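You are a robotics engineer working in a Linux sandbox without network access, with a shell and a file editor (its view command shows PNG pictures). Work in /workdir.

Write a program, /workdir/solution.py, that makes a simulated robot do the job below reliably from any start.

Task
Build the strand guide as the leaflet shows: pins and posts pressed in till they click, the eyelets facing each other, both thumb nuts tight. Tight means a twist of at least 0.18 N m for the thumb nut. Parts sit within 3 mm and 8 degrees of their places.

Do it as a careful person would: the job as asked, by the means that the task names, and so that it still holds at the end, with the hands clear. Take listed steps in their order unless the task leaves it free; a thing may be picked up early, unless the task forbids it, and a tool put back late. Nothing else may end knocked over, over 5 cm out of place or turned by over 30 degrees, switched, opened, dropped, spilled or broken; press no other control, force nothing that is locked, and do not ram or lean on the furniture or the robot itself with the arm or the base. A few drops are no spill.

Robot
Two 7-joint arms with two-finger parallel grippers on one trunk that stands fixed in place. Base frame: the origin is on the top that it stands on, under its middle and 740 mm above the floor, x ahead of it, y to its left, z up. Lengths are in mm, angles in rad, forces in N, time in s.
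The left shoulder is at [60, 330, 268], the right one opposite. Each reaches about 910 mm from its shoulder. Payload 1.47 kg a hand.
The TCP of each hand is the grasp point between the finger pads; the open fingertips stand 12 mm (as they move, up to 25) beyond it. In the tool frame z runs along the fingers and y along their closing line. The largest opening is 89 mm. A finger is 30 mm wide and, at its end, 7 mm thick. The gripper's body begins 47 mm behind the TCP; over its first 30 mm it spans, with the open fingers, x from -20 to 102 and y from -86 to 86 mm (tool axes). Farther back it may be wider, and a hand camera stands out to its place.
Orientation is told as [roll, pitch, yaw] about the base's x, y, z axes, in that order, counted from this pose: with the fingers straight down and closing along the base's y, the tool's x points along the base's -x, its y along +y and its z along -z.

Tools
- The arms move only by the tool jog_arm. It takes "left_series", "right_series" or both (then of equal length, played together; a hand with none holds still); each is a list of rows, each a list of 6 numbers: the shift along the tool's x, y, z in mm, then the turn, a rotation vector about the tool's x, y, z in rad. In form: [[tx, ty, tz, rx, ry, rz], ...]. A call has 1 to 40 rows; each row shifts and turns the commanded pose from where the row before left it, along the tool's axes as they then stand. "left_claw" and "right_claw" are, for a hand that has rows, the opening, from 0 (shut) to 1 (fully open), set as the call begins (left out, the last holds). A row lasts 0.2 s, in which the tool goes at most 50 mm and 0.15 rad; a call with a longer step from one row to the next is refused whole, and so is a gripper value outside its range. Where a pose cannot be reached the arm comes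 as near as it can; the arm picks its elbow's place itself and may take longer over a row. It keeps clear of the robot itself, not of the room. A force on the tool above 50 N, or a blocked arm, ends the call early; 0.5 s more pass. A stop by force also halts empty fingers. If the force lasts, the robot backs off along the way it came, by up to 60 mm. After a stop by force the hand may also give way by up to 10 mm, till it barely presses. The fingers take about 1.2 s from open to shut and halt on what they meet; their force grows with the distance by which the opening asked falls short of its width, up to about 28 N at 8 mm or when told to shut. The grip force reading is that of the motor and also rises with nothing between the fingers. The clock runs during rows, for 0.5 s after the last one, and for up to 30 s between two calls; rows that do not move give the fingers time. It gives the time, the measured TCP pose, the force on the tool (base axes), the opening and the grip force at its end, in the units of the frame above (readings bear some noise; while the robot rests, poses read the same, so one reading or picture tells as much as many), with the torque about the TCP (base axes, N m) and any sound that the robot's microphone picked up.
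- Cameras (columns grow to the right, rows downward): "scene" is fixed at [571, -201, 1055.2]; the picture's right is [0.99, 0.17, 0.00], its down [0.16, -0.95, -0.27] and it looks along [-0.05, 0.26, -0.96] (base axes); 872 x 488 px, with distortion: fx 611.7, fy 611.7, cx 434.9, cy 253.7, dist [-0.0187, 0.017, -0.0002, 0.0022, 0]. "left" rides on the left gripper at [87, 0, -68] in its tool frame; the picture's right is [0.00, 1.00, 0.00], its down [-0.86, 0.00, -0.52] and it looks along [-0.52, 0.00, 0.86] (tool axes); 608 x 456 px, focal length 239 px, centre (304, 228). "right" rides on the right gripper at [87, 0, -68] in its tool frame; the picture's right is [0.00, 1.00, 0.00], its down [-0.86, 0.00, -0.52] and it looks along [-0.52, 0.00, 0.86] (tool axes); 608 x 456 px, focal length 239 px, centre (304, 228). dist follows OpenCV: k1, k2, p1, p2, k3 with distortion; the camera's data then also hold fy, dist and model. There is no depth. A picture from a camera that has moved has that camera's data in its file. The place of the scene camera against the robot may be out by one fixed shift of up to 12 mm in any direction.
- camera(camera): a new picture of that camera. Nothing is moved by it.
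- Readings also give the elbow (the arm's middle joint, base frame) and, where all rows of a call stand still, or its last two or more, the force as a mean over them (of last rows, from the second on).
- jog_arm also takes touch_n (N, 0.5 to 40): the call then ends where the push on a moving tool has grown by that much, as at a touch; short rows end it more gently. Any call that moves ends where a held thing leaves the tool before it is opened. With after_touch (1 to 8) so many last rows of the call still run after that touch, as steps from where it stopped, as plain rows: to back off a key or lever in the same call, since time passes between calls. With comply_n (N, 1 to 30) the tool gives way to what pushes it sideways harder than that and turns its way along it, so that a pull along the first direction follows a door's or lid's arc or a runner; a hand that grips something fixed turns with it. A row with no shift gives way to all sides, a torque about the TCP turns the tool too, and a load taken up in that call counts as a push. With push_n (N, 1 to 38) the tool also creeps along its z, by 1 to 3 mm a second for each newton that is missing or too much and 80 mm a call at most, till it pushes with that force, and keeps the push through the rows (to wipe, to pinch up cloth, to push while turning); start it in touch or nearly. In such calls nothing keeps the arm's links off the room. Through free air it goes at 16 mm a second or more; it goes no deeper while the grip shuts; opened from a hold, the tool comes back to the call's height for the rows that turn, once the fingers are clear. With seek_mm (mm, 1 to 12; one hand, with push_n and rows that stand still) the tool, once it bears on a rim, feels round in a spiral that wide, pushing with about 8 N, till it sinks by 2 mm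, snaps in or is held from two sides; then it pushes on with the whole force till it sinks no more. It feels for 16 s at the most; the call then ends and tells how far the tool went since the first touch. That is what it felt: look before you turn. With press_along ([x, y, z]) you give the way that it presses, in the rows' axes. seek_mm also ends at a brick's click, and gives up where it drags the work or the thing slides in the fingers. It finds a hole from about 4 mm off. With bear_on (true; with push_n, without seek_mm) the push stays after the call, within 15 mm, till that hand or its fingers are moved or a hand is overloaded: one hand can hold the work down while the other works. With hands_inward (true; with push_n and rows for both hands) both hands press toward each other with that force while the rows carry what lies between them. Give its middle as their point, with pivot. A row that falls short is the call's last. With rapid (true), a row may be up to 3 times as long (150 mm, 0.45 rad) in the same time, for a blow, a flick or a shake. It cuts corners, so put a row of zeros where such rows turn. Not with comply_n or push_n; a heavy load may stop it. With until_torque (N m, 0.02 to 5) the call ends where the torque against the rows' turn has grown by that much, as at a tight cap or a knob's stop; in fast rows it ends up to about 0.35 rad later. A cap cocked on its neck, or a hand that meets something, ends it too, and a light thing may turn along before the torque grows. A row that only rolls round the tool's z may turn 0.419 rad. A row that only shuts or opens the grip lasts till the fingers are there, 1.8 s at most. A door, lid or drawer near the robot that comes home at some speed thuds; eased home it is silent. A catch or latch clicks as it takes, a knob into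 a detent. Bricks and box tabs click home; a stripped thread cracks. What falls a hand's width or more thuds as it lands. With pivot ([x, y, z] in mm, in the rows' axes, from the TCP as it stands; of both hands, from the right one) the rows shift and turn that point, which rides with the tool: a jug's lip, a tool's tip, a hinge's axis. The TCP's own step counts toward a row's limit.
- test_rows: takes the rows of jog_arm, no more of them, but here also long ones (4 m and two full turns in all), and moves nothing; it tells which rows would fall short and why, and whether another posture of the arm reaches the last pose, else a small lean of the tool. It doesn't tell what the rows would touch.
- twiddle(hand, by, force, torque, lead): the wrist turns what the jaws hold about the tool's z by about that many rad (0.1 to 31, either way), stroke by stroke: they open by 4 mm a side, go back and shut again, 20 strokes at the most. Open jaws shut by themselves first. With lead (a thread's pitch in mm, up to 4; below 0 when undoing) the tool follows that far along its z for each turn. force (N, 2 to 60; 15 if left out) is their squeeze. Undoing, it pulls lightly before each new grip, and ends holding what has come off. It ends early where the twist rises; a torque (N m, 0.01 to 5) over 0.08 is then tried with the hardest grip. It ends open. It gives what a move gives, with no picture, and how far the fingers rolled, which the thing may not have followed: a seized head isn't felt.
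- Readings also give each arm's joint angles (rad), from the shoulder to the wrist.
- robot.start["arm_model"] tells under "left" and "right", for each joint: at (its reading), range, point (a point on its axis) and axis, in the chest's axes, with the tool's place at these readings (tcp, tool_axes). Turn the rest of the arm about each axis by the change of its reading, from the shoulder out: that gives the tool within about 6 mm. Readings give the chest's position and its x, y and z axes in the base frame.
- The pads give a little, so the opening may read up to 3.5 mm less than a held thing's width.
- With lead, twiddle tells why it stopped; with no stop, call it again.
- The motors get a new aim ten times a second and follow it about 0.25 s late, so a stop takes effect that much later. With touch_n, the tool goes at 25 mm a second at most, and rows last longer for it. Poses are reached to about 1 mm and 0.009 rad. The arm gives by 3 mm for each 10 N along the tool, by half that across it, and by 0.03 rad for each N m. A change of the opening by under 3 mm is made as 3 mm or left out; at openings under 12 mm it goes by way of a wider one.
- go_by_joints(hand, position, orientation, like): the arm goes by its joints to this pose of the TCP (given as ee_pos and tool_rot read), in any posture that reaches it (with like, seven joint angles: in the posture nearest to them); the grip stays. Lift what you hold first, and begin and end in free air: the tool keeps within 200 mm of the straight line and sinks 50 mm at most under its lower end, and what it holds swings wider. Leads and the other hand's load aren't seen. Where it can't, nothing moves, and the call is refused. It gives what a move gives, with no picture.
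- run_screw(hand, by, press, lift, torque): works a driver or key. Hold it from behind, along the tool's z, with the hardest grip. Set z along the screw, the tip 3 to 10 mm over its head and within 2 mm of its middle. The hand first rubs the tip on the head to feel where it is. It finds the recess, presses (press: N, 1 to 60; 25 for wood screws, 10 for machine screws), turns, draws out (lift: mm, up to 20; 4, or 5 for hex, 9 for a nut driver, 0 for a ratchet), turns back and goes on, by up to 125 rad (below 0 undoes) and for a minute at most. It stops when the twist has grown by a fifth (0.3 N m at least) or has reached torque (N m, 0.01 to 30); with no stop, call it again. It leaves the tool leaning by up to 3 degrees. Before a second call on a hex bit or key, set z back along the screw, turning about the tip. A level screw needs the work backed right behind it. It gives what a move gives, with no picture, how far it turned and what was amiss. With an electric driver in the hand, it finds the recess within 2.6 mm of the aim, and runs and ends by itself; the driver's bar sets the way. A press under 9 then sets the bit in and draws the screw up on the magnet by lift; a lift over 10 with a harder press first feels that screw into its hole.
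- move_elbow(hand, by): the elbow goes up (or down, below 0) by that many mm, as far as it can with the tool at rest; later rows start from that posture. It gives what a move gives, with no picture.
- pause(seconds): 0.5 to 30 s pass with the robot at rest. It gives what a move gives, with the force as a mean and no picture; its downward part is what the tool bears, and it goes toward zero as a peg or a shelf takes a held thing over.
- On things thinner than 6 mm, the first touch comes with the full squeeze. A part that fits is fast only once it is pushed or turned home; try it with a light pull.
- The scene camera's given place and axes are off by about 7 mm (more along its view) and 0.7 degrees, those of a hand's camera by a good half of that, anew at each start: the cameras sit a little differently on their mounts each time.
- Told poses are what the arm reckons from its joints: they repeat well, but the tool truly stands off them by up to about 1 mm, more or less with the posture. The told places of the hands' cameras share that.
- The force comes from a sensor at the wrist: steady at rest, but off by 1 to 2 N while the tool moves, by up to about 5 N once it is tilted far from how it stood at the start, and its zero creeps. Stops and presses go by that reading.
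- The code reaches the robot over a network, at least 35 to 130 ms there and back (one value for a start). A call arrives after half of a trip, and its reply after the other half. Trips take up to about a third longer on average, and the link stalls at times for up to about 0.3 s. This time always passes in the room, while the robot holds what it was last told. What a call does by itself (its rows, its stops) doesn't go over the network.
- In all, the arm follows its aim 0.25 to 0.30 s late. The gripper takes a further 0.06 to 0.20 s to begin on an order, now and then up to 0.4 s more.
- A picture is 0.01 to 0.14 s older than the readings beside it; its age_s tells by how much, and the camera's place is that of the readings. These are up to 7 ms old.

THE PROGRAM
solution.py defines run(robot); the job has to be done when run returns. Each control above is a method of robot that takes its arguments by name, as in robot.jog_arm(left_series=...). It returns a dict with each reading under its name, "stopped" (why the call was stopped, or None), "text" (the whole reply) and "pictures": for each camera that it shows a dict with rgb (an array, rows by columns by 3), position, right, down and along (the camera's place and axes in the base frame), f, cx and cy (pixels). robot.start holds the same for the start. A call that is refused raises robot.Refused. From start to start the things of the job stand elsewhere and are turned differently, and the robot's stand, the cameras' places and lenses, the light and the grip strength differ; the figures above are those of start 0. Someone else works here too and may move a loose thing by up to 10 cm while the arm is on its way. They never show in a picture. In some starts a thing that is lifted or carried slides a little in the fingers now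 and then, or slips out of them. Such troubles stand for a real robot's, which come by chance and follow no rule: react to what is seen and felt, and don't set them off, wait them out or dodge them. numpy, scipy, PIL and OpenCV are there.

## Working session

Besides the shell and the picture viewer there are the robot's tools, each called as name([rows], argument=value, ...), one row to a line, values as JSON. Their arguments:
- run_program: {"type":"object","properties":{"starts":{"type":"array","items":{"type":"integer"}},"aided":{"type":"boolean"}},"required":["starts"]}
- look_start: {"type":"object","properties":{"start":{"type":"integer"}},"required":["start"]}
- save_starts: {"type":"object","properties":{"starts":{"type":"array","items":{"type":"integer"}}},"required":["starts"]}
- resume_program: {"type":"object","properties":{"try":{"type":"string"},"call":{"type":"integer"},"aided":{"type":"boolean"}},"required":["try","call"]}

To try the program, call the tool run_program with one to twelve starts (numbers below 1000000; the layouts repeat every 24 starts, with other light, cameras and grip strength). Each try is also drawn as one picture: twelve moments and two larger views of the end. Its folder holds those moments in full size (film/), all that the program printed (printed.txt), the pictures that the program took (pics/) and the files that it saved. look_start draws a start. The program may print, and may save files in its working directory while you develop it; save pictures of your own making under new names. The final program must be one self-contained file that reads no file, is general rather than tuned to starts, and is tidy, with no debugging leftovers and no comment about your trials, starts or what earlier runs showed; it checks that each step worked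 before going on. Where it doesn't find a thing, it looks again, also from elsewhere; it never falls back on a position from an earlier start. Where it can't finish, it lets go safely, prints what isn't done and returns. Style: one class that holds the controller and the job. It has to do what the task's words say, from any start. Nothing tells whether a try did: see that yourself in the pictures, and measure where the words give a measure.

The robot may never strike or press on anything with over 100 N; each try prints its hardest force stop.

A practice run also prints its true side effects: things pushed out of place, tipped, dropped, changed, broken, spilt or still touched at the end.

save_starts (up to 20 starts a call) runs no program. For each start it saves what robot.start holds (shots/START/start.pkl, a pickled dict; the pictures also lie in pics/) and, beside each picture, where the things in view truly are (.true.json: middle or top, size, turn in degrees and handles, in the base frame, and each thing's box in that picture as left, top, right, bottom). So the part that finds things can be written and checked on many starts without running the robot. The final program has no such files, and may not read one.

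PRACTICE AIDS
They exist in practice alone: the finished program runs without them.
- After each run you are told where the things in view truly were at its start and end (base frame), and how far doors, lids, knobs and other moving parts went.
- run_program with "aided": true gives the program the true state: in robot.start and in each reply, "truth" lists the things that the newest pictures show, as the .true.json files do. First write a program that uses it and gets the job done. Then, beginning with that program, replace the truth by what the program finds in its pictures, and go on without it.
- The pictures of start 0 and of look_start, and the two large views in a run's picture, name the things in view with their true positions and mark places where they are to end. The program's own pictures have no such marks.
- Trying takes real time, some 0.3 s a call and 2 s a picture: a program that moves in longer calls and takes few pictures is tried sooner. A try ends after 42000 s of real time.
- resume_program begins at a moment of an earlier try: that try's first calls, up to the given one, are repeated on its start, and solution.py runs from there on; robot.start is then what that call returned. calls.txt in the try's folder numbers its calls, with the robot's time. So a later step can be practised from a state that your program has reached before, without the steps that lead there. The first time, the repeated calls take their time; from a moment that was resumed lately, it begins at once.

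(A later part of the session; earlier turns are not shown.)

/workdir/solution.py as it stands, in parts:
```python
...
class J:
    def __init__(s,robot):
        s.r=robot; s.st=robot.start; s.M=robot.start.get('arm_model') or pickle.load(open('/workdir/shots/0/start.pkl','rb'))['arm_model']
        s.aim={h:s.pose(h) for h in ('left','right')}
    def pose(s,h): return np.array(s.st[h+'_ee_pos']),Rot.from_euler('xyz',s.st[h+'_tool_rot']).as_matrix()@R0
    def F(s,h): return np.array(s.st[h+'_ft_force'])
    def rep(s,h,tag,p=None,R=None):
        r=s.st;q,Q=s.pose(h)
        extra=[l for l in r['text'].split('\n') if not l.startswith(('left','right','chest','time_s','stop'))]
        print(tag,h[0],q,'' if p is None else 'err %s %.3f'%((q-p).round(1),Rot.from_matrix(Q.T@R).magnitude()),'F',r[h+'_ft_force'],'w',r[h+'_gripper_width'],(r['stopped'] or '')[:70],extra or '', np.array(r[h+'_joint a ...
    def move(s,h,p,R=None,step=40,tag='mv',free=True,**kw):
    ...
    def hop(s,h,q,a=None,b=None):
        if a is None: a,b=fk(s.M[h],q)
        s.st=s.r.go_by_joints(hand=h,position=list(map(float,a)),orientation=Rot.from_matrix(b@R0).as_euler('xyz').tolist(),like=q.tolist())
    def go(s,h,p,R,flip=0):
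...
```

```bash
cd /workdir/src; cat > a_geometry.py <<'E'
"""Builds the strand guide with two arms, guided by the hand cameras and by touch.

Lengths are in mm and angles in rad. A pose is a 4 x 4 matrix; a part's own frame
has its origin in the middle of its underside and its z up.
"""
from types import SimpleNamespace as Record

import cv2
import numpy as np
from numpy.linalg import inv, norm
from scipy.spatial.transform import Rotation

HANDS = ("left", "right")
UP = np.array([0.0, 0.0, 1.0])
FINGERS_DOWN = np.diag([-1.0, 1.0, -1.0])
FULL_OPENING = 88.8
CAMERA_PLACE = np.array([87.0, 0.0, -68.0])
CAMERA_PITCH = 0.543
HEADINGS = np.radians(np.arange(-180, 180, 10.0))

PIN_PLACES = [(30, 16.5), (-30, 16.5), (60, -16.5), (0, -16.5), (-60, -16.5)]
POST_PLACES = [(106, 0), (-106, 0)]
STUD_PLACES = [(75, 32), (-75, 32)]
BASE_TOP = 18.0
TRAY_FLOOR = 4.0
TRAY_RIM = 20.0
LEAFLET_WIDTH = 420.0
# Cross-sections (y, z) of the leaflet's stand; the printed sheet joins the first two corners.
LEAFLET_SECTIONS = {
    "leaflet": np.array([(0.0, 4.0), (150.0, 264.0), (215.0, 0.0)]),
    "lying leaflet": np.array([(0.0, 212.0), (212.0, 2.0), (-50.0, 0.0)]),
}

# Solids are upright prisms (x, y, bottom, top, a, b): a box with half sides a and b, or
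# a cylinder of radius a where b is 0. Marks are flat rings and squares (x, y, z, a, b).
SOLIDS = {
    "base": [(0, 0, 0, 18, 125, 52)] + [(x, y, 18, 58, 4, 0) for x, y in STUD_PLACES],
    "pin": [(0, 0, 0, 10, 4, 0), (0, 0, 10, 16, 8, 0), (0, 0, 16, 40, 4, 0)],
    "roller": [(0, 0, 0, 14, 18, 0)],
    "post": [(0, 0, 0, 10, 5, 5), (0, 0, 10, 34, 7, 13)],
    "sleeve": [(0, 0, 0, 22, 9, 0)],
    "guard": [(0, 2, 0, 5, 92, 44), (0, 12, 5, 25, 10, 0)],
    "nut": [(0, 0, 0, 7, 9, 0), (0, 0, 7, 16, 13.3, 0)],
}
MARKS = {
    "base": [(x, y, 18, 4.1, 0) for x, y in PIN_PLACES]
    + [(x, y, 18, 5.1, 5.1) for x, y in POST_PLACES],
    "roller": [(0, 0, 14, 9.5, 0), (0, 0, 14, 4.5, 0)],
    "sleeve": [(0, 0, 22, 4.7, 0)],
    "guard": [(x, y, 5, 5, 0) for x, y in PIN_PLACES + STUD_PLACES],
    "nut": [(0, 0, 16, 4, 0)],
}


# ---------------------------------------------------------------- poses

def frame(x=0.0, y=0.0, z=0.0, yaw=0.0):
    """Upright poses; the arguments broadcast."""
    x, y, z, yaw = np.broadcast_arrays(x, y, z, yaw)
    pose = np.zeros(x.shape + (4, 4))
    pose[..., 0, 0] = pose[..., 1, 1] = np.cos(yaw)
    pose[..., 1, 0], pose[..., 0, 1] = np.sin(yaw), -np.sin(yaw)
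    pose[..., 2, 2] = pose[..., 3, 3] = 1
    pose[..., 0, 3], pose[..., 1, 3], pose[..., 2, 3] = x, y, z
    return pose


def rigid(axes, place):
    pose = np.eye(4)
    pose[:3, :3], pose[:3, 3] = axes, place
    return pose


def screw(step):
    """The pose made of a shift and a rotation vector."""
    return rigid(Rotation.from_rotvec(step[3:]).as_matrix(), step[:3])


def leaning(lean):
    """Tool axes with the camera on the +x side and the fingertips tipped toward that side."""
    c, s = np.cos(lean), np.sin(lean)
    return np.array([[c, 0, s], [0, -1, 0], [s, 0, -c]])


def apply(pose, points):
    return points @ pose[..., :3, :3].swapaxes(-1, -2) + pose[..., None, :3, 3]


def raised(pose, by):
    return frame(z=by) @ pose


def yaw_of(pose):
    return np.arctan2(pose[..., 1, 0], pose[..., 0, 0])


def wrap(angle):
    return (angle + np.pi) % (2 * np.pi) - np.pi


def ramp(value, low, high):
    return np.clip((value - low) / (high - low), 0, 1)


def thing(kind, pose, solids=None):
    return Record(kind=kind, pose=pose, solids=solids or SOLIDS.get(kind, []), seated=False)


# ---------------------------------------------------------------- the arm

def chain(arm, joints):
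    """Tool poses, joint points and joint axes for rows of joint angles."""
    turn = np.tile(np.eye(3), (len(joints), 1, 1))
    shift = np.tile(arm.chest, (len(joints), 1))
    points, axes = [], []
    for point, axis, angle in zip(arm.point, arm.axis, (joints - arm.at).T):
        points.append(turn @ point + shift)
        axes.append(turn @ axis)
        turn = turn @ Rotation.from_rotvec(np.outer(angle, axis)).as_matrix()
        shift = points[-1] - turn @ point
    tool = np.tile(np.eye(4), (len(joints), 1, 1))
    tool[:, :3, :3], tool[:, :3, 3] = turn @ arm.tool_axes.T, turn @ arm.tcp + shift
    return tool, np.stack(points, 1), np.stack(axes, 1)


def solve(arm, poses, swung):
    """Joint angles for tool poses, and which poses they reach.

    The elbow is up. A swung shoulder is turned half way round, which brings the bulge
    of the upper arm to its other side.
    """
    offset = poses[:, :2, 3] - arm.point[0, :2]
    bearing = np.arctan2(offset[:, 1], offset[:, 0])
    stretch = ramp(norm(offset, axis=1), 250, 850)
    joints = np.zeros((len(poses), 7))
    joints[:, 0], joints[:, 1], joints[:, 3] = bearing, 1.1 * stretch - 0.2, 2.5 - 1.5 * stretch
    joints[:, 5], joints[:, 6] = 1.0, wrap(bearing - yaw_of(poses))
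    if swung:
        joints[:, 0] = np.maximum(bearing, 0) - 2.9
        joints[:, 1], joints[:, 2] = -joints[:, 1], bearing - joints[:, 0]
    joints[:, ::2] *= np.sign(arm.axis_sign)
    free = [j for j in range(7) if j != (0 if swung else 2)]
    for _ in range(24):
        tool, points, axes = chain(arm, joints)
        turn = Rotation.from_matrix(poses[:, :3, :3] @ tool[:, :3, :3].swapaxes(1, 2))
        error = np.c_[poses[:, :3, 3] - tool[:, :3, 3], 250 * turn.as_rotvec()]
        slopes = np.concatenate([np.cross(axes, tool[:, None, :3, 3] - points), 250 * axes], 2)
        slopes = slopes[:, free]
        damping = (9 + 0.2 * (error ** 2).sum(1))[:, None, None] * np.eye(6)
        step = np.linalg.solve(slopes @ slopes.swapaxes(1, 2) + damping, slopes @ error[..., None])
        joints[:, free] += step[..., 0]
        joints[:, 6] = wrap(joints[:, 6])
        joints[:, 3] = np.maximum(joints[:, 3], 0.5)
    return joints, norm(error, axis=1) < 0.5


def strain(arm, joints):
    """A cost that rises near joint limits, a straight elbow and a straight or twisted wrist."""
    slack = np.minimum(joints - arm.range[:, 0], arm.range[:, 1] - joints)[:, [1, 3, 4, 5, 6]]
    return (4 * (ramp(slack, 0.3, 0.1) ** 2).sum(1) + 100 * (slack.min(1) < 0.07)
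            + 8 * ramp(joints[:, 3], 1.1, 0.55) ** 2 + 8 * ramp(joints[:, 5], 0.5, 0.1) ** 2
            + 8 * ramp(abs(joints[:, 4]), 0.6, 1.6) ** 2)


def tip_depth(opening):
    """How far the fingertips stand beyond the TCP."""
    return 24.9 - 13.3 * (opening / FULL_OPENING) ** 2.6


def finger_solids(opening):
    """The fingers and the linkage behind them as boxes in the tool's frame."""
    tip = tip_depth(opening)
    boxes = [(0, 0, -130, tip - 40, 18, opening / 2 + 50)]
    for side in (-1, 1):
        boxes.append((0, side * (opening / 2 + 3.8), tip - 13, tip, 15, 3.8))
        boxes.append((0, side * (opening / 2 + 6), tip - 40, tip - 13, 15, 6))
    return boxes


def finger_points(opening):
    """Points on the faces of both fingers, in the tool's frame."""
    rim = [(0, 0), (7.6, 0), (11.5, 13), (0, 13), (12, 25), (12, 37), (28, 45)]
    return np.array([(x, side * (opening / 2 + y), tip_depth(opening) - z)
                     for side in (-1, 1) for y, z in rim for x in (-15, -7.5, 0, 7.5, 15)])


def arm_spheres(arm, joints):
    """Middles and radii of spheres that cover the arm and the hand's body, and the tool poses."""
    tool, points, axes = chain(arm, joints)
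    shoulder, upper, elbow, wrist, flange = (points[:, j] for j in (1, 2, 3, 4, 6))
    side, hinge, reach = axes[:, 1], axes[:, 3], -np.sign(arm.axis_sign) * axes[:, 4]
    spheres = [(shoulder - 55 * side, 55), (shoulder + 0.375 * (upper - shoulder) - 60 * side, 70)]
    spheres += [(shoulder + t * (upper - shoulder), 48) for t in (0.3, 0.5, 0.7, 0.9)]
    spheres += [(elbow + v * hinge, 53) for v in (0, 45, 85)]
    spheres += [(elbow + t * (wrist - elbow) + v * hinge, 50) for t, v in ((0.15, 65), (0.3, 35))]
    spheres += [(wrist + u * reach, 46) for u in (60, 120, 180)]
    spheres += [(wrist, 62), ((wrist + flange) / 2, 55), (flange, 50)]
    body = [(0, 0, -105, 44), (0, 30, -68, 21), (0, -30, -68, 21), (0, 60, -68, 21),
            (0, -60, -68, 21), (50, 0, -80, 20), (84, 0, -68, 24)]
    spheres += [(apply(tool, np.array([b[:3]]))[:, 0], b[3]) for b in body]
    return np.stack([s[0] for s in spheres], 1), np.array([s[1] for s in spheres]), tool


# ---------------------------------------------------------------- solids

def gap_to(item, points):
    """Distance of points from a thing, counting the room under it as taken."""
    local = apply(inv(item.pose), points)
    if item.kind in LEAFLET_SECTIONS:
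        corners = LEAFLET_SECTIONS[item.kind]
        across, inside = np.inf, True
        for a, b in zip(corners, np.roll(corners, 1, 0)):
            offset, edge = local[..., 1:] - a, b - a
            foot = np.clip(offset @ edge / (edge @ edge), 0, 1)[..., None] * edge
            across = np.minimum(across, norm(offset - foot, axis=-1))
            inside = inside & (offset @ [-edge[1], edge[0]] > 0)
        return join(np.where(inside, -across, across), abs(local[..., 0]) - LEAFLET_WIDTH / 2)
    gap = np.inf
    for x, y, _, top, a, b in item.solids:
        dx, dy = abs(local[..., 0] - x), abs(local[..., 1] - y)
        flat = join(dx - a, dy - b) if b else np.hypot(dx, dy) - a
        gap = np.minimum(gap, join(flat, local[..., 2] - top))
    return gap


def join(one, other):
    """Signed distance from the overlap of two shapes that are bounded at right angles."""
    return (np.hypot(np.maximum(one, 0), np.maximum(other, 0))
            + np.minimum(np.maximum(one, other), 0))


def hidden(points, eye, pose, solids, grow):
    """Which points the solids, grown by that much, hide from the eye."""
    local = apply(inv(pose), np.vstack([points, eye]))
    start, ray = local[:-1], local[-1] - local[:-1] + 1e-9
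    covered = np.zeros(len(points), bool)
    for x, y, bottom, top, a, b in solids:
        origin = start - (x, y, (bottom + top) / 2)
        half = np.array([a, b or a, (top - bottom) / 2]) + grow
        ends = (-half - origin) / ray, (half - origin) / ray
        enter, leave = np.minimum(*ends).max(1), np.maximum(*ends).min(1)
        if not b:
            square = (ray[:, :2] ** 2).sum(1)
            middle = -(origin[:, :2] * ray[:, :2]).sum(1) / square
            spread = middle ** 2 - ((origin[:, :2] ** 2).sum(1) - half[0] ** 2) / square
            spread = np.sqrt(np.maximum(spread, 0))
            enter, leave = np.maximum(enter, middle - spread), np.minimum(leave, middle + spread)
        covered |= np.maximum(enter, 0) < np.minimum(leave, 1)
    return covered


def border(x, y, z, a, b, step):
    """Points round a level ring or rectangle, and their tangents."""
    if not b:
        angle = np.linspace(0, 2 * np.pi, max(12, int(2 * np.pi * a / step)), endpoint=False)
        c, s = np.cos(angle), np.sin(angle)
        return np.c_[x + a * c, y + a * s, z + 0 * c], np.c_[-s, c, 0 * c]
    corners = np.array([(x + a, y + b, z), (x - a, y + b, z), (x - a, y - b, z), (x + a, y - b, z)])
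    return merged([line(p, q, step) for p, q in zip(corners, np.roll(corners, 1, 0))])


def line(start, end, step):
    length = norm(np.subtract(end, start))
    count = max(3, int(length / step))
    tangent = np.subtract(end, start) / length
    along = (np.arange(count) + 1) / (count + 1) * length
    return start + along[:, None] * tangent, np.tile(tangent, (count, 1))


def merged(pieces):
    return tuple(np.concatenate(column) for column in zip(*pieces))


E
cat > c_motion.py <<'E'
class StrandGuide:
    """The controller and the job."""

    def __init__(self, robot):
        self.robot = robot
        self.state = robot.start
        self.arms = {}
        for hand in HANDS:
            arm = Record(**{key: np.array(value, float)
                            for key, value in robot.start["arm_model"][hand].items()})
            arm.chest = np.array(robot.start["chest position"], float)
            arm.axis_sign = arm.axis[0, 2]
            self.arms[hand] = arm
        self.aim = {hand: self.tool(hand) for hand in HANDS}
        self.swung = {hand: False for hand in HANDS}
        self.mount = {hand: np.eye(4) for hand in HANDS}
        self.cast = {}
        self.leaflet = None
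        self.base = None
        self.trays = []
        self.parts = []

    # ------------------------------------------------------------ readings

    def call(self, name, **arguments):
        self.state = getattr(self.robot, name)(**arguments)
        return self.state

    def tool(self, hand):
        axes = Rotation.from_euler("xyz", self.state[hand + "_tool_rot"]).as_matrix()
        return rigid(axes @ FINGERS_DOWN, self.state[hand + "_ee_pos"])

    def joints(self, hand):
        return np.array(self.state[hand + "_joint angles"])

    def force(self, hand):
        return np.array(self.state[hand + "_ft_force"])

    def opening(self, hand):
        return float(np.clip(self.state[hand + "_gripper_width"], 0, FULL_OPENING))

    def things(self, without=None):
        known = [self.base] + self.trays + self.parts
        return [item for item in known if item is not None and item is not without]

    # ------------------------------------------------------------ short moves

    def move(self, hand, pose, step=40.0, **options):
        """Goes straight to a pose; tells whether it got there without a stop."""
        start = self.aim[hand]
        turn = Rotation.from_matrix(start[:3, :3].T @ pose[:3, :3]).as_rotvec()
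        shift = pose[:3, 3] - start[:3, 3]
        count = int(np.clip(np.ceil(max(norm(shift) / step, norm(turn) / 0.14)), 1, 39))
        axes = [start[:3, :3] @ Rotation.from_rotvec(turn * i / count).as_matrix()
                for i in range(count)]
        rows = [[*(a.T @ shift / count), *(turn / count)] for a in axes] + [[0.0] * 6]
        self.call("jog_arm", **{hand + "_series": np.array(rows).tolist()}, **options)
        self.aim[hand] = pose.copy()
        if self.state["stopped"]:
            self.aim[hand][:3, 3] = self.tool(hand)[:3, 3]
        return not self.state["stopped"]

    def shift(self, hand, by, **options):
        return self.move(hand, frame(*by) @ self.aim[hand], **options)

    def settle(self, hand, pose):
        """Trims the hand's place in free air by what its reading is off."""
        for _ in range(2):
            error = pose[:3, 3] - self.tool(hand)[:3, 3]
            if norm(error) > 0.7:
                self.shift(hand, error)

    def grip(self, hand, opening):
        self.call("jog_arm", **{hand + "_series": [[0.0] * 6],
                                hand + "_claw": min(1.0, opening / FULL_OPENING)})

    # ------------------------------------------------------------ planned moves

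    def gaps(self, hand, joints, opening, without=None, load=None):
        """The least room round the arm, and round the fingers and what they hold."""
        middles, radii, tool = arm_spheres(self.arms[hand], joints)
        tips = finger_points(opening) if load is None else np.vstack([finger_points(opening), load])
        tips = apply(tool, tips)
        room = middles[..., 2] - radii
        tip_room = tips[..., 2].min(1) + 4
        for name in HANDS:
            column = np.hypot(*(middles[:, -10:, :2] - self.arms[name].point[0, :2]).T).T - 62
            room[:, -10:] = np.minimum(room[:, -10:],
                                       join(column, middles[:, -10:, 2] - 330) - radii[-10:])
        trunk = np.hypot(middles[..., 0] - 40, middles[..., 1]) - 45 - radii
        other = HANDS[1 - HANDS.index(hand)]
        others, sizes, _ = arm_spheres(self.arms[other], self.joints(other)[None])
        apart = norm(middles[:, :, None] - others[0], axis=-1) - sizes
        room = np.minimum(room, np.minimum(trunk, apart.min(2) - radii - 15))
        if self.leaflet:
            room = np.minimum(room, gap_to(self.leaflet, middles) - radii)
            room[:, 0] = np.minimum(room[:, 0], gap_to(self.leaflet, tips).min(1))
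        for item in self.things(without):
            reach = max(np.hypot(s[0], s[1]) + np.hypot(s[4], s[5]) for s in item.solids) + 140
            near = norm(tool[:, :3, 3] - item.pose[:3, 3], axis=1) < reach
            if near.any():
                body = gap_to(item, middles[near, -7:]) - radii[-7:]
                tip_room[near] = np.minimum(tip_room[near], np.minimum(
                    gap_to(item, tips[near]).min(1), body.min(1)))
        return room.min(1), tip_room

    def rate(self, hand, poses, swung, opening, without=None):
        """The cost of holding the tool at each of these poses, and the joint angles."""
        joints, reached = solve(self.arms[hand], poses, swung)
        cost = np.full(len(poses), 1000.0)
        if reached.any():
            room, tip_room = self.gaps(hand, joints[reached], opening, without)
            cost[reached] = (strain(self.arms[hand], joints[reached])
                             + 6 * ramp(room, 35, 5) ** 2 + 1.5 * np.maximum(5 - room, 0)
                             + 6 * ramp(tip_room, 6, 1) ** 2 + 15 * np.maximum(1 - tip_room, 0))
        return cost, joints

    def hop(self, hand, joints, pose=None, splits=2):
        """Goes by the joints to that posture, in shorter legs where the robot refuses."""
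        if pose is None:
            pose = chain(self.arms[hand], joints[None])[0][0]
        orientation = Rotation.from_matrix(pose[:3, :3] @ FINGERS_DOWN).as_euler("xyz")
        try:
            self.call("go_by_joints", hand=hand, position=pose[:3, 3].tolist(),
                      orientation=orientation.tolist(), like=joints.tolist())
        except self.robot.Refused:
            return bool(splits
                        and self.hop(hand, (self.joints(hand) + joints) / 2, None, splits - 1)
                        and self.hop(hand, joints, pose, splits - 1))
        there = norm(self.tool(hand)[:3, 3] - pose[:3, 3]) < 6 and not self.state["stopped"]
        self.aim[hand] = pose.copy() if there else self.tool(hand)
        return there

    def follow(self, hand, goal, pose=None, carried=None):
        """Takes the lowest way to a posture that leaves room all along."""
        start = self.joints(hand)
        lift = np.eye(7)[1] * (1 if self.swung[hand] else -1)
        ways = [[start, goal]]
        for by in (0.12, 0.25, 0.4, 0.6):
            ways += [[start, (start + goal) / 2 + by * lift, goal],
                     [start, start + by * lift, goal + by * lift, goal]]
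        load = None if carried is None else apply(carried.held, hull(carried.solids))
        best, best_room = None, -np.inf
        for way in ways:
            path = np.vstack([np.linspace(a, b, 24) for a, b in zip(way, way[1:])])
            room = np.minimum(*self.gaps(hand, path, self.opening(hand), carried, load))
            if room.min() > best_room + 2:
                best, best_room = way, room.min()
            if best_room > min(18, room[0] - 3, room[-1] - 3):
                break
        return (all(self.hop(hand, joints) for joints in best[1:-1])
                and self.hop(hand, goal, pose))

    def go(self, hand, pose, carried=None):
        joints, reached = solve(self.arms[hand], pose[None], self.swung[hand])
        return bool(reached[0]) and self.follow(hand, joints[0], pose, carried)

    def swing(self, hand):
        """Turns the shoulder half way round, or back, with the hand high up."""
        sign = -self.arms[hand].axis_sign
        postures = [np.array([sign * a, 0.3, -sign * a, 1.0, 0, 1.3, 0])
                    for a in np.linspace(0, 3.0, 9)]
        postures += [postures[-1] - np.eye(7)[1] * by for by in (0.3, 0.6)]
        if self.swung[hand]:
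            postures.reverse()
        self.follow(hand, postures[0])
        for joints in postures[1:]:
            self.hop(hand, joints)
        self.swung[hand] = bool(abs(self.joints(hand)[0]) > 1.5)

    def park(self, hand):
        """Takes the hand up and aside, out of the other one's way."""
        side = np.sign(self.arms[hand].point[0, 1])
        if self.tool(hand)[2, 3] < 400 or side * self.tool(hand)[1, 3] < 380:
            self.go(hand, frame(560, side * 430, 450, -side * 0.6) @ rigid(leaning(0.3), 0))

    def hover(self, hand, target, distance, heading=None, leans=(0.15, 0.38, 0.6)):
        """Brings the hand's camera over a point; tells whether it could."""
        sight = np.array([-np.sin(CAMERA_PITCH - 0.16), 0, np.cos(CAMERA_PITCH - 0.16)])
        stands = np.array([rigid(leaning(lean), -leaning(lean) @ (CAMERA_PLACE + distance * sight))
                           for lean in leans])
        poses = (frame(*target, HEADINGS)[:, None] @ stands).reshape(-1, 4, 4)
        cost, joints = self.rate(hand, poses, self.swung[hand], self.opening(hand))
        cost += np.tile(20 * (np.array(leans) - 0.38) ** 2, len(HEADINGS))
        cost += 0.3 * abs(joints - self.joints(hand)).max(1)
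        if heading is not None:
            cost += 3 * abs(wrap(yaw_of(poses) - heading))
        best = cost.argmin()
        return cost[best] < 30 and self.follow(hand, joints[best], poses[best])

E
cat >> a_geometry.py <<'E'
def hull(solids):
    """Points round the lower rims of solids."""
    return np.vstack([border(x, y, bottom, a, b, 25)[0] for x, y, bottom, _, a, b in solids])


E
cat > /workdir/dev0.py <<'E'

import pickle
def run(robot):
    j=StrandGuide(robot)
    def snap(h,name):
        r=j.call('camera',camera=h);pickle.dump((r['pictures'][h],j.tool(h),j.opening(h),r.get('truth')),open(name+'.pkl','wb'))
        print(name,j.tool(h)[:3,3].round(),j.joints(h).round(2),[l for l in r['text'].split('\n') if 'leant' in l])
    for h in HANDS: j.shift(h,(0,0,max(0,400-j.tool(h)[2,3])))
    j.park('right')
    for k,t in enumerate([(330,330,0),(660,300,0)]):
        print(j.hover('left',t,500));snap('left','L%d'%k)
    T={t['name']:t['centre'] for t in robot.start['truth']}
    print(j.hover('left',np.r_[np.add(T['roller guard'],T['spacer sleeve'])[:2]/2,10],290));snap('left','L2')
    j.park('left')
    for k,t in enumerate([(300,-250,0),(420,40,0)]):
        print(j.hover('right',t,500));snap('right','R%d'%k)
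    c=np.mean([t['centre'] for t in robot.start['truth'] if t['name'] in('axle pin','grooved roller')],0)
    print(j.hover('right',c,290));snap('right','R2')
    j.park('right');r=j.call('camera',camera='scene');pickle.dump(r['pictures']['scene'],open('S.pkl','wb'))
E
cat a_geometry.py c_motion.py ../dev0.py > ../solution.py; cd ..; python3 - <<'E'
import time,numpy as np
from tools import load
import solution as S
np.set_printoptions(suppress=True,precision=2,linewidth=150)
class R: start=load(0)
j=S.StrandGuide(R)
print(j.arms['left'].slides)
for h,p,sw in (('right',(143,-163,47),0),('right',(444,113,60),0),('left',(859,297,31),0),('left',(859,297,31),1),('left',(444,113,60),1)):
  for lean in (0,.26,.5):
    P=S.frame(*p,S.HEADINGS)@S.rigid(S.leaning(lean),0)
    t=time.time();c,q=j.rate(h,P,sw,30);print(h,p,lean,round(time.time()-t,3),(c<999).sum(),c.min().round(1),np.degrees(S.HEADINGS[c.argmin()]).round(),q[c.argmin()])
m,r,t=S.arm_spheres(j.arms['left'],np.zeros((1,7)));print(np.c_[m[0],r])
m,r,t=S.arm_spheres(j.arms['right'],np.zeros((1,7)));print(np.c_[m[0],r][10:15])
l=S.thing('leaflet',S.frame());print(S.gap_to(l,np.array([[0,150,100.],[0,150,300],[0,-50,0],[250,150,100]])))
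l=S.thing('lying leaflet',S.frame());print(S.gap_to(l,np.array([[0,50,50.],[0,0,300],[0,-100,0]])))
E
```

```text
[0. 0. 0. 0. 0. 0. 0.]
right (143, -163, 47) 0 0.013 36 137.7 90.0 [ 1.11 -0.74  0.    3.23  0.    0.65 -0.46]
right (143, -163, 47) 0.26 0.012 33 3.1 -80.0 [ 1.23 -0.44  0.    3.03 -0.18  0.79  2.77]
right (143, -163, 47) 0.5 0.012 30 0.3 -170.0 [ 0.81 -0.25  0.    2.9   0.36  0.93 -2.79]
right (444, 113, 60) 0 0.011 36 0.0 -180.0 [ 0.86  0.59  0.    1.73 -0.    0.82 -2.29]
right (444, 113, 60) 0.26 0.012 36 0.0 -180.0 [ 0.79  0.72  0.    1.48  0.2   1.13 -2.46]
right (444, 113, 60) 0.5 0.011 36 0.0 -180.0 [ 0.73  0.91  0.    1.18  0.33  1.45 -2.52]
left (859, 297, 31) 0 0.01 0 1000.0 -180.0 [ 0.04  1.44 -0.    0.5  -0.    1.26 -3.1 ]
left (859, 297, 31) 0.26 0.01 0 1000.0 -180.0 [ 0.04  1.43 -0.    0.5   0.01  1.43 -3.1 ]
left (859, 297, 31) 0.5 0.01 9 0.2 0.0 [ 0.04  1.15 -0.    1.03 -0.05  0.47  0.08]
left (859, 297, 31) 0 0.01 0 1000.0 -180.0 [ 2.9  -1.58 -1.56  0.53 -1.62  1.42 -2.85]
left (859, 297, 31) 0.26 0.01 0 1000.0 -180.0 [ 2.9  -1.55 -1.61  0.52 -1.51  1.54 -2.86]
left (859, 297, 31) 0.5 0.011 8 0.3 -10.0 [ 2.9  -1.22 -2.64  0.99 -0.6   0.55  0.11]
left (444, 113, 60) 0 0.012 36 0.0 -180.0 [ 2.9  -0.27 -2.39  2.34 -0.31  0.63 -2.4 ]
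left (444, 113, 60) 0.26 0.012 36 0.0 -180.0 [ 2.9  -0.43 -2.4   2.11 -0.21  0.95 -2.51]
left (444, 113, 60) 0.5 0.012 36 0.0 -180.0 [ 2.9  -0.64 -2.39  1.87 -0.2   1.24 -2.53]
[[  59.99  275.2   268.     55.  ]
 [  60.01  270.19  377.88   70.  ]
 [  60.01  330.19  355.9    48.  ]
 [  60.02  330.18  414.51   48.  ]
 [  60.03  330.18  473.11   48.  ]
 [  60.04  330.17  531.71   48.  ]
 [ 112.53  330.2   560.98   53.  ]
 [ 112.53  375.2   560.98   53.  ]
 [ 112.54  415.2   560.98   53.  ]
 [ 100.9   395.2   612.34   50.  ]
 [  89.27  365.2   663.71   50.  ]
 [  34.98  330.2   843.41   46.  ]
 [  34.99  330.2   783.41   46.  ]
 [  34.99  330.2   723.41   46.  ]
 [  34.98  330.2   903.4    62.  ]
 [  -3.01  330.22  951.92   55.  ]
 [ -41.    330.24 1000.44   50.  ]
 [ -40.98  330.31 1045.24   44.  ]
 [ -40.99  300.31 1082.24   21.  ]
 [ -40.98  360.31 1082.23   21.  ]
 [ -40.99  270.31 1082.24   21.  ]
 [ -40.98  390.31 1082.23   21.  ]
 [ -90.98  330.31 1070.23   20.  ]
 [-124.99  330.32 1082.22   24.  ]]
[[  89.24 -294.86  663.8    50.  ]
 [  35.02 -329.89  843.55   46.  ]
 [  35.02 -329.89  783.55   46.  ]
 [  35.01 -329.88  723.55   46.  ]
 [  35.03 -329.89  903.55   62.  ]]
[-39.21  36.    50.16  40.  ]
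[-49.24  88.    50.  ]
```

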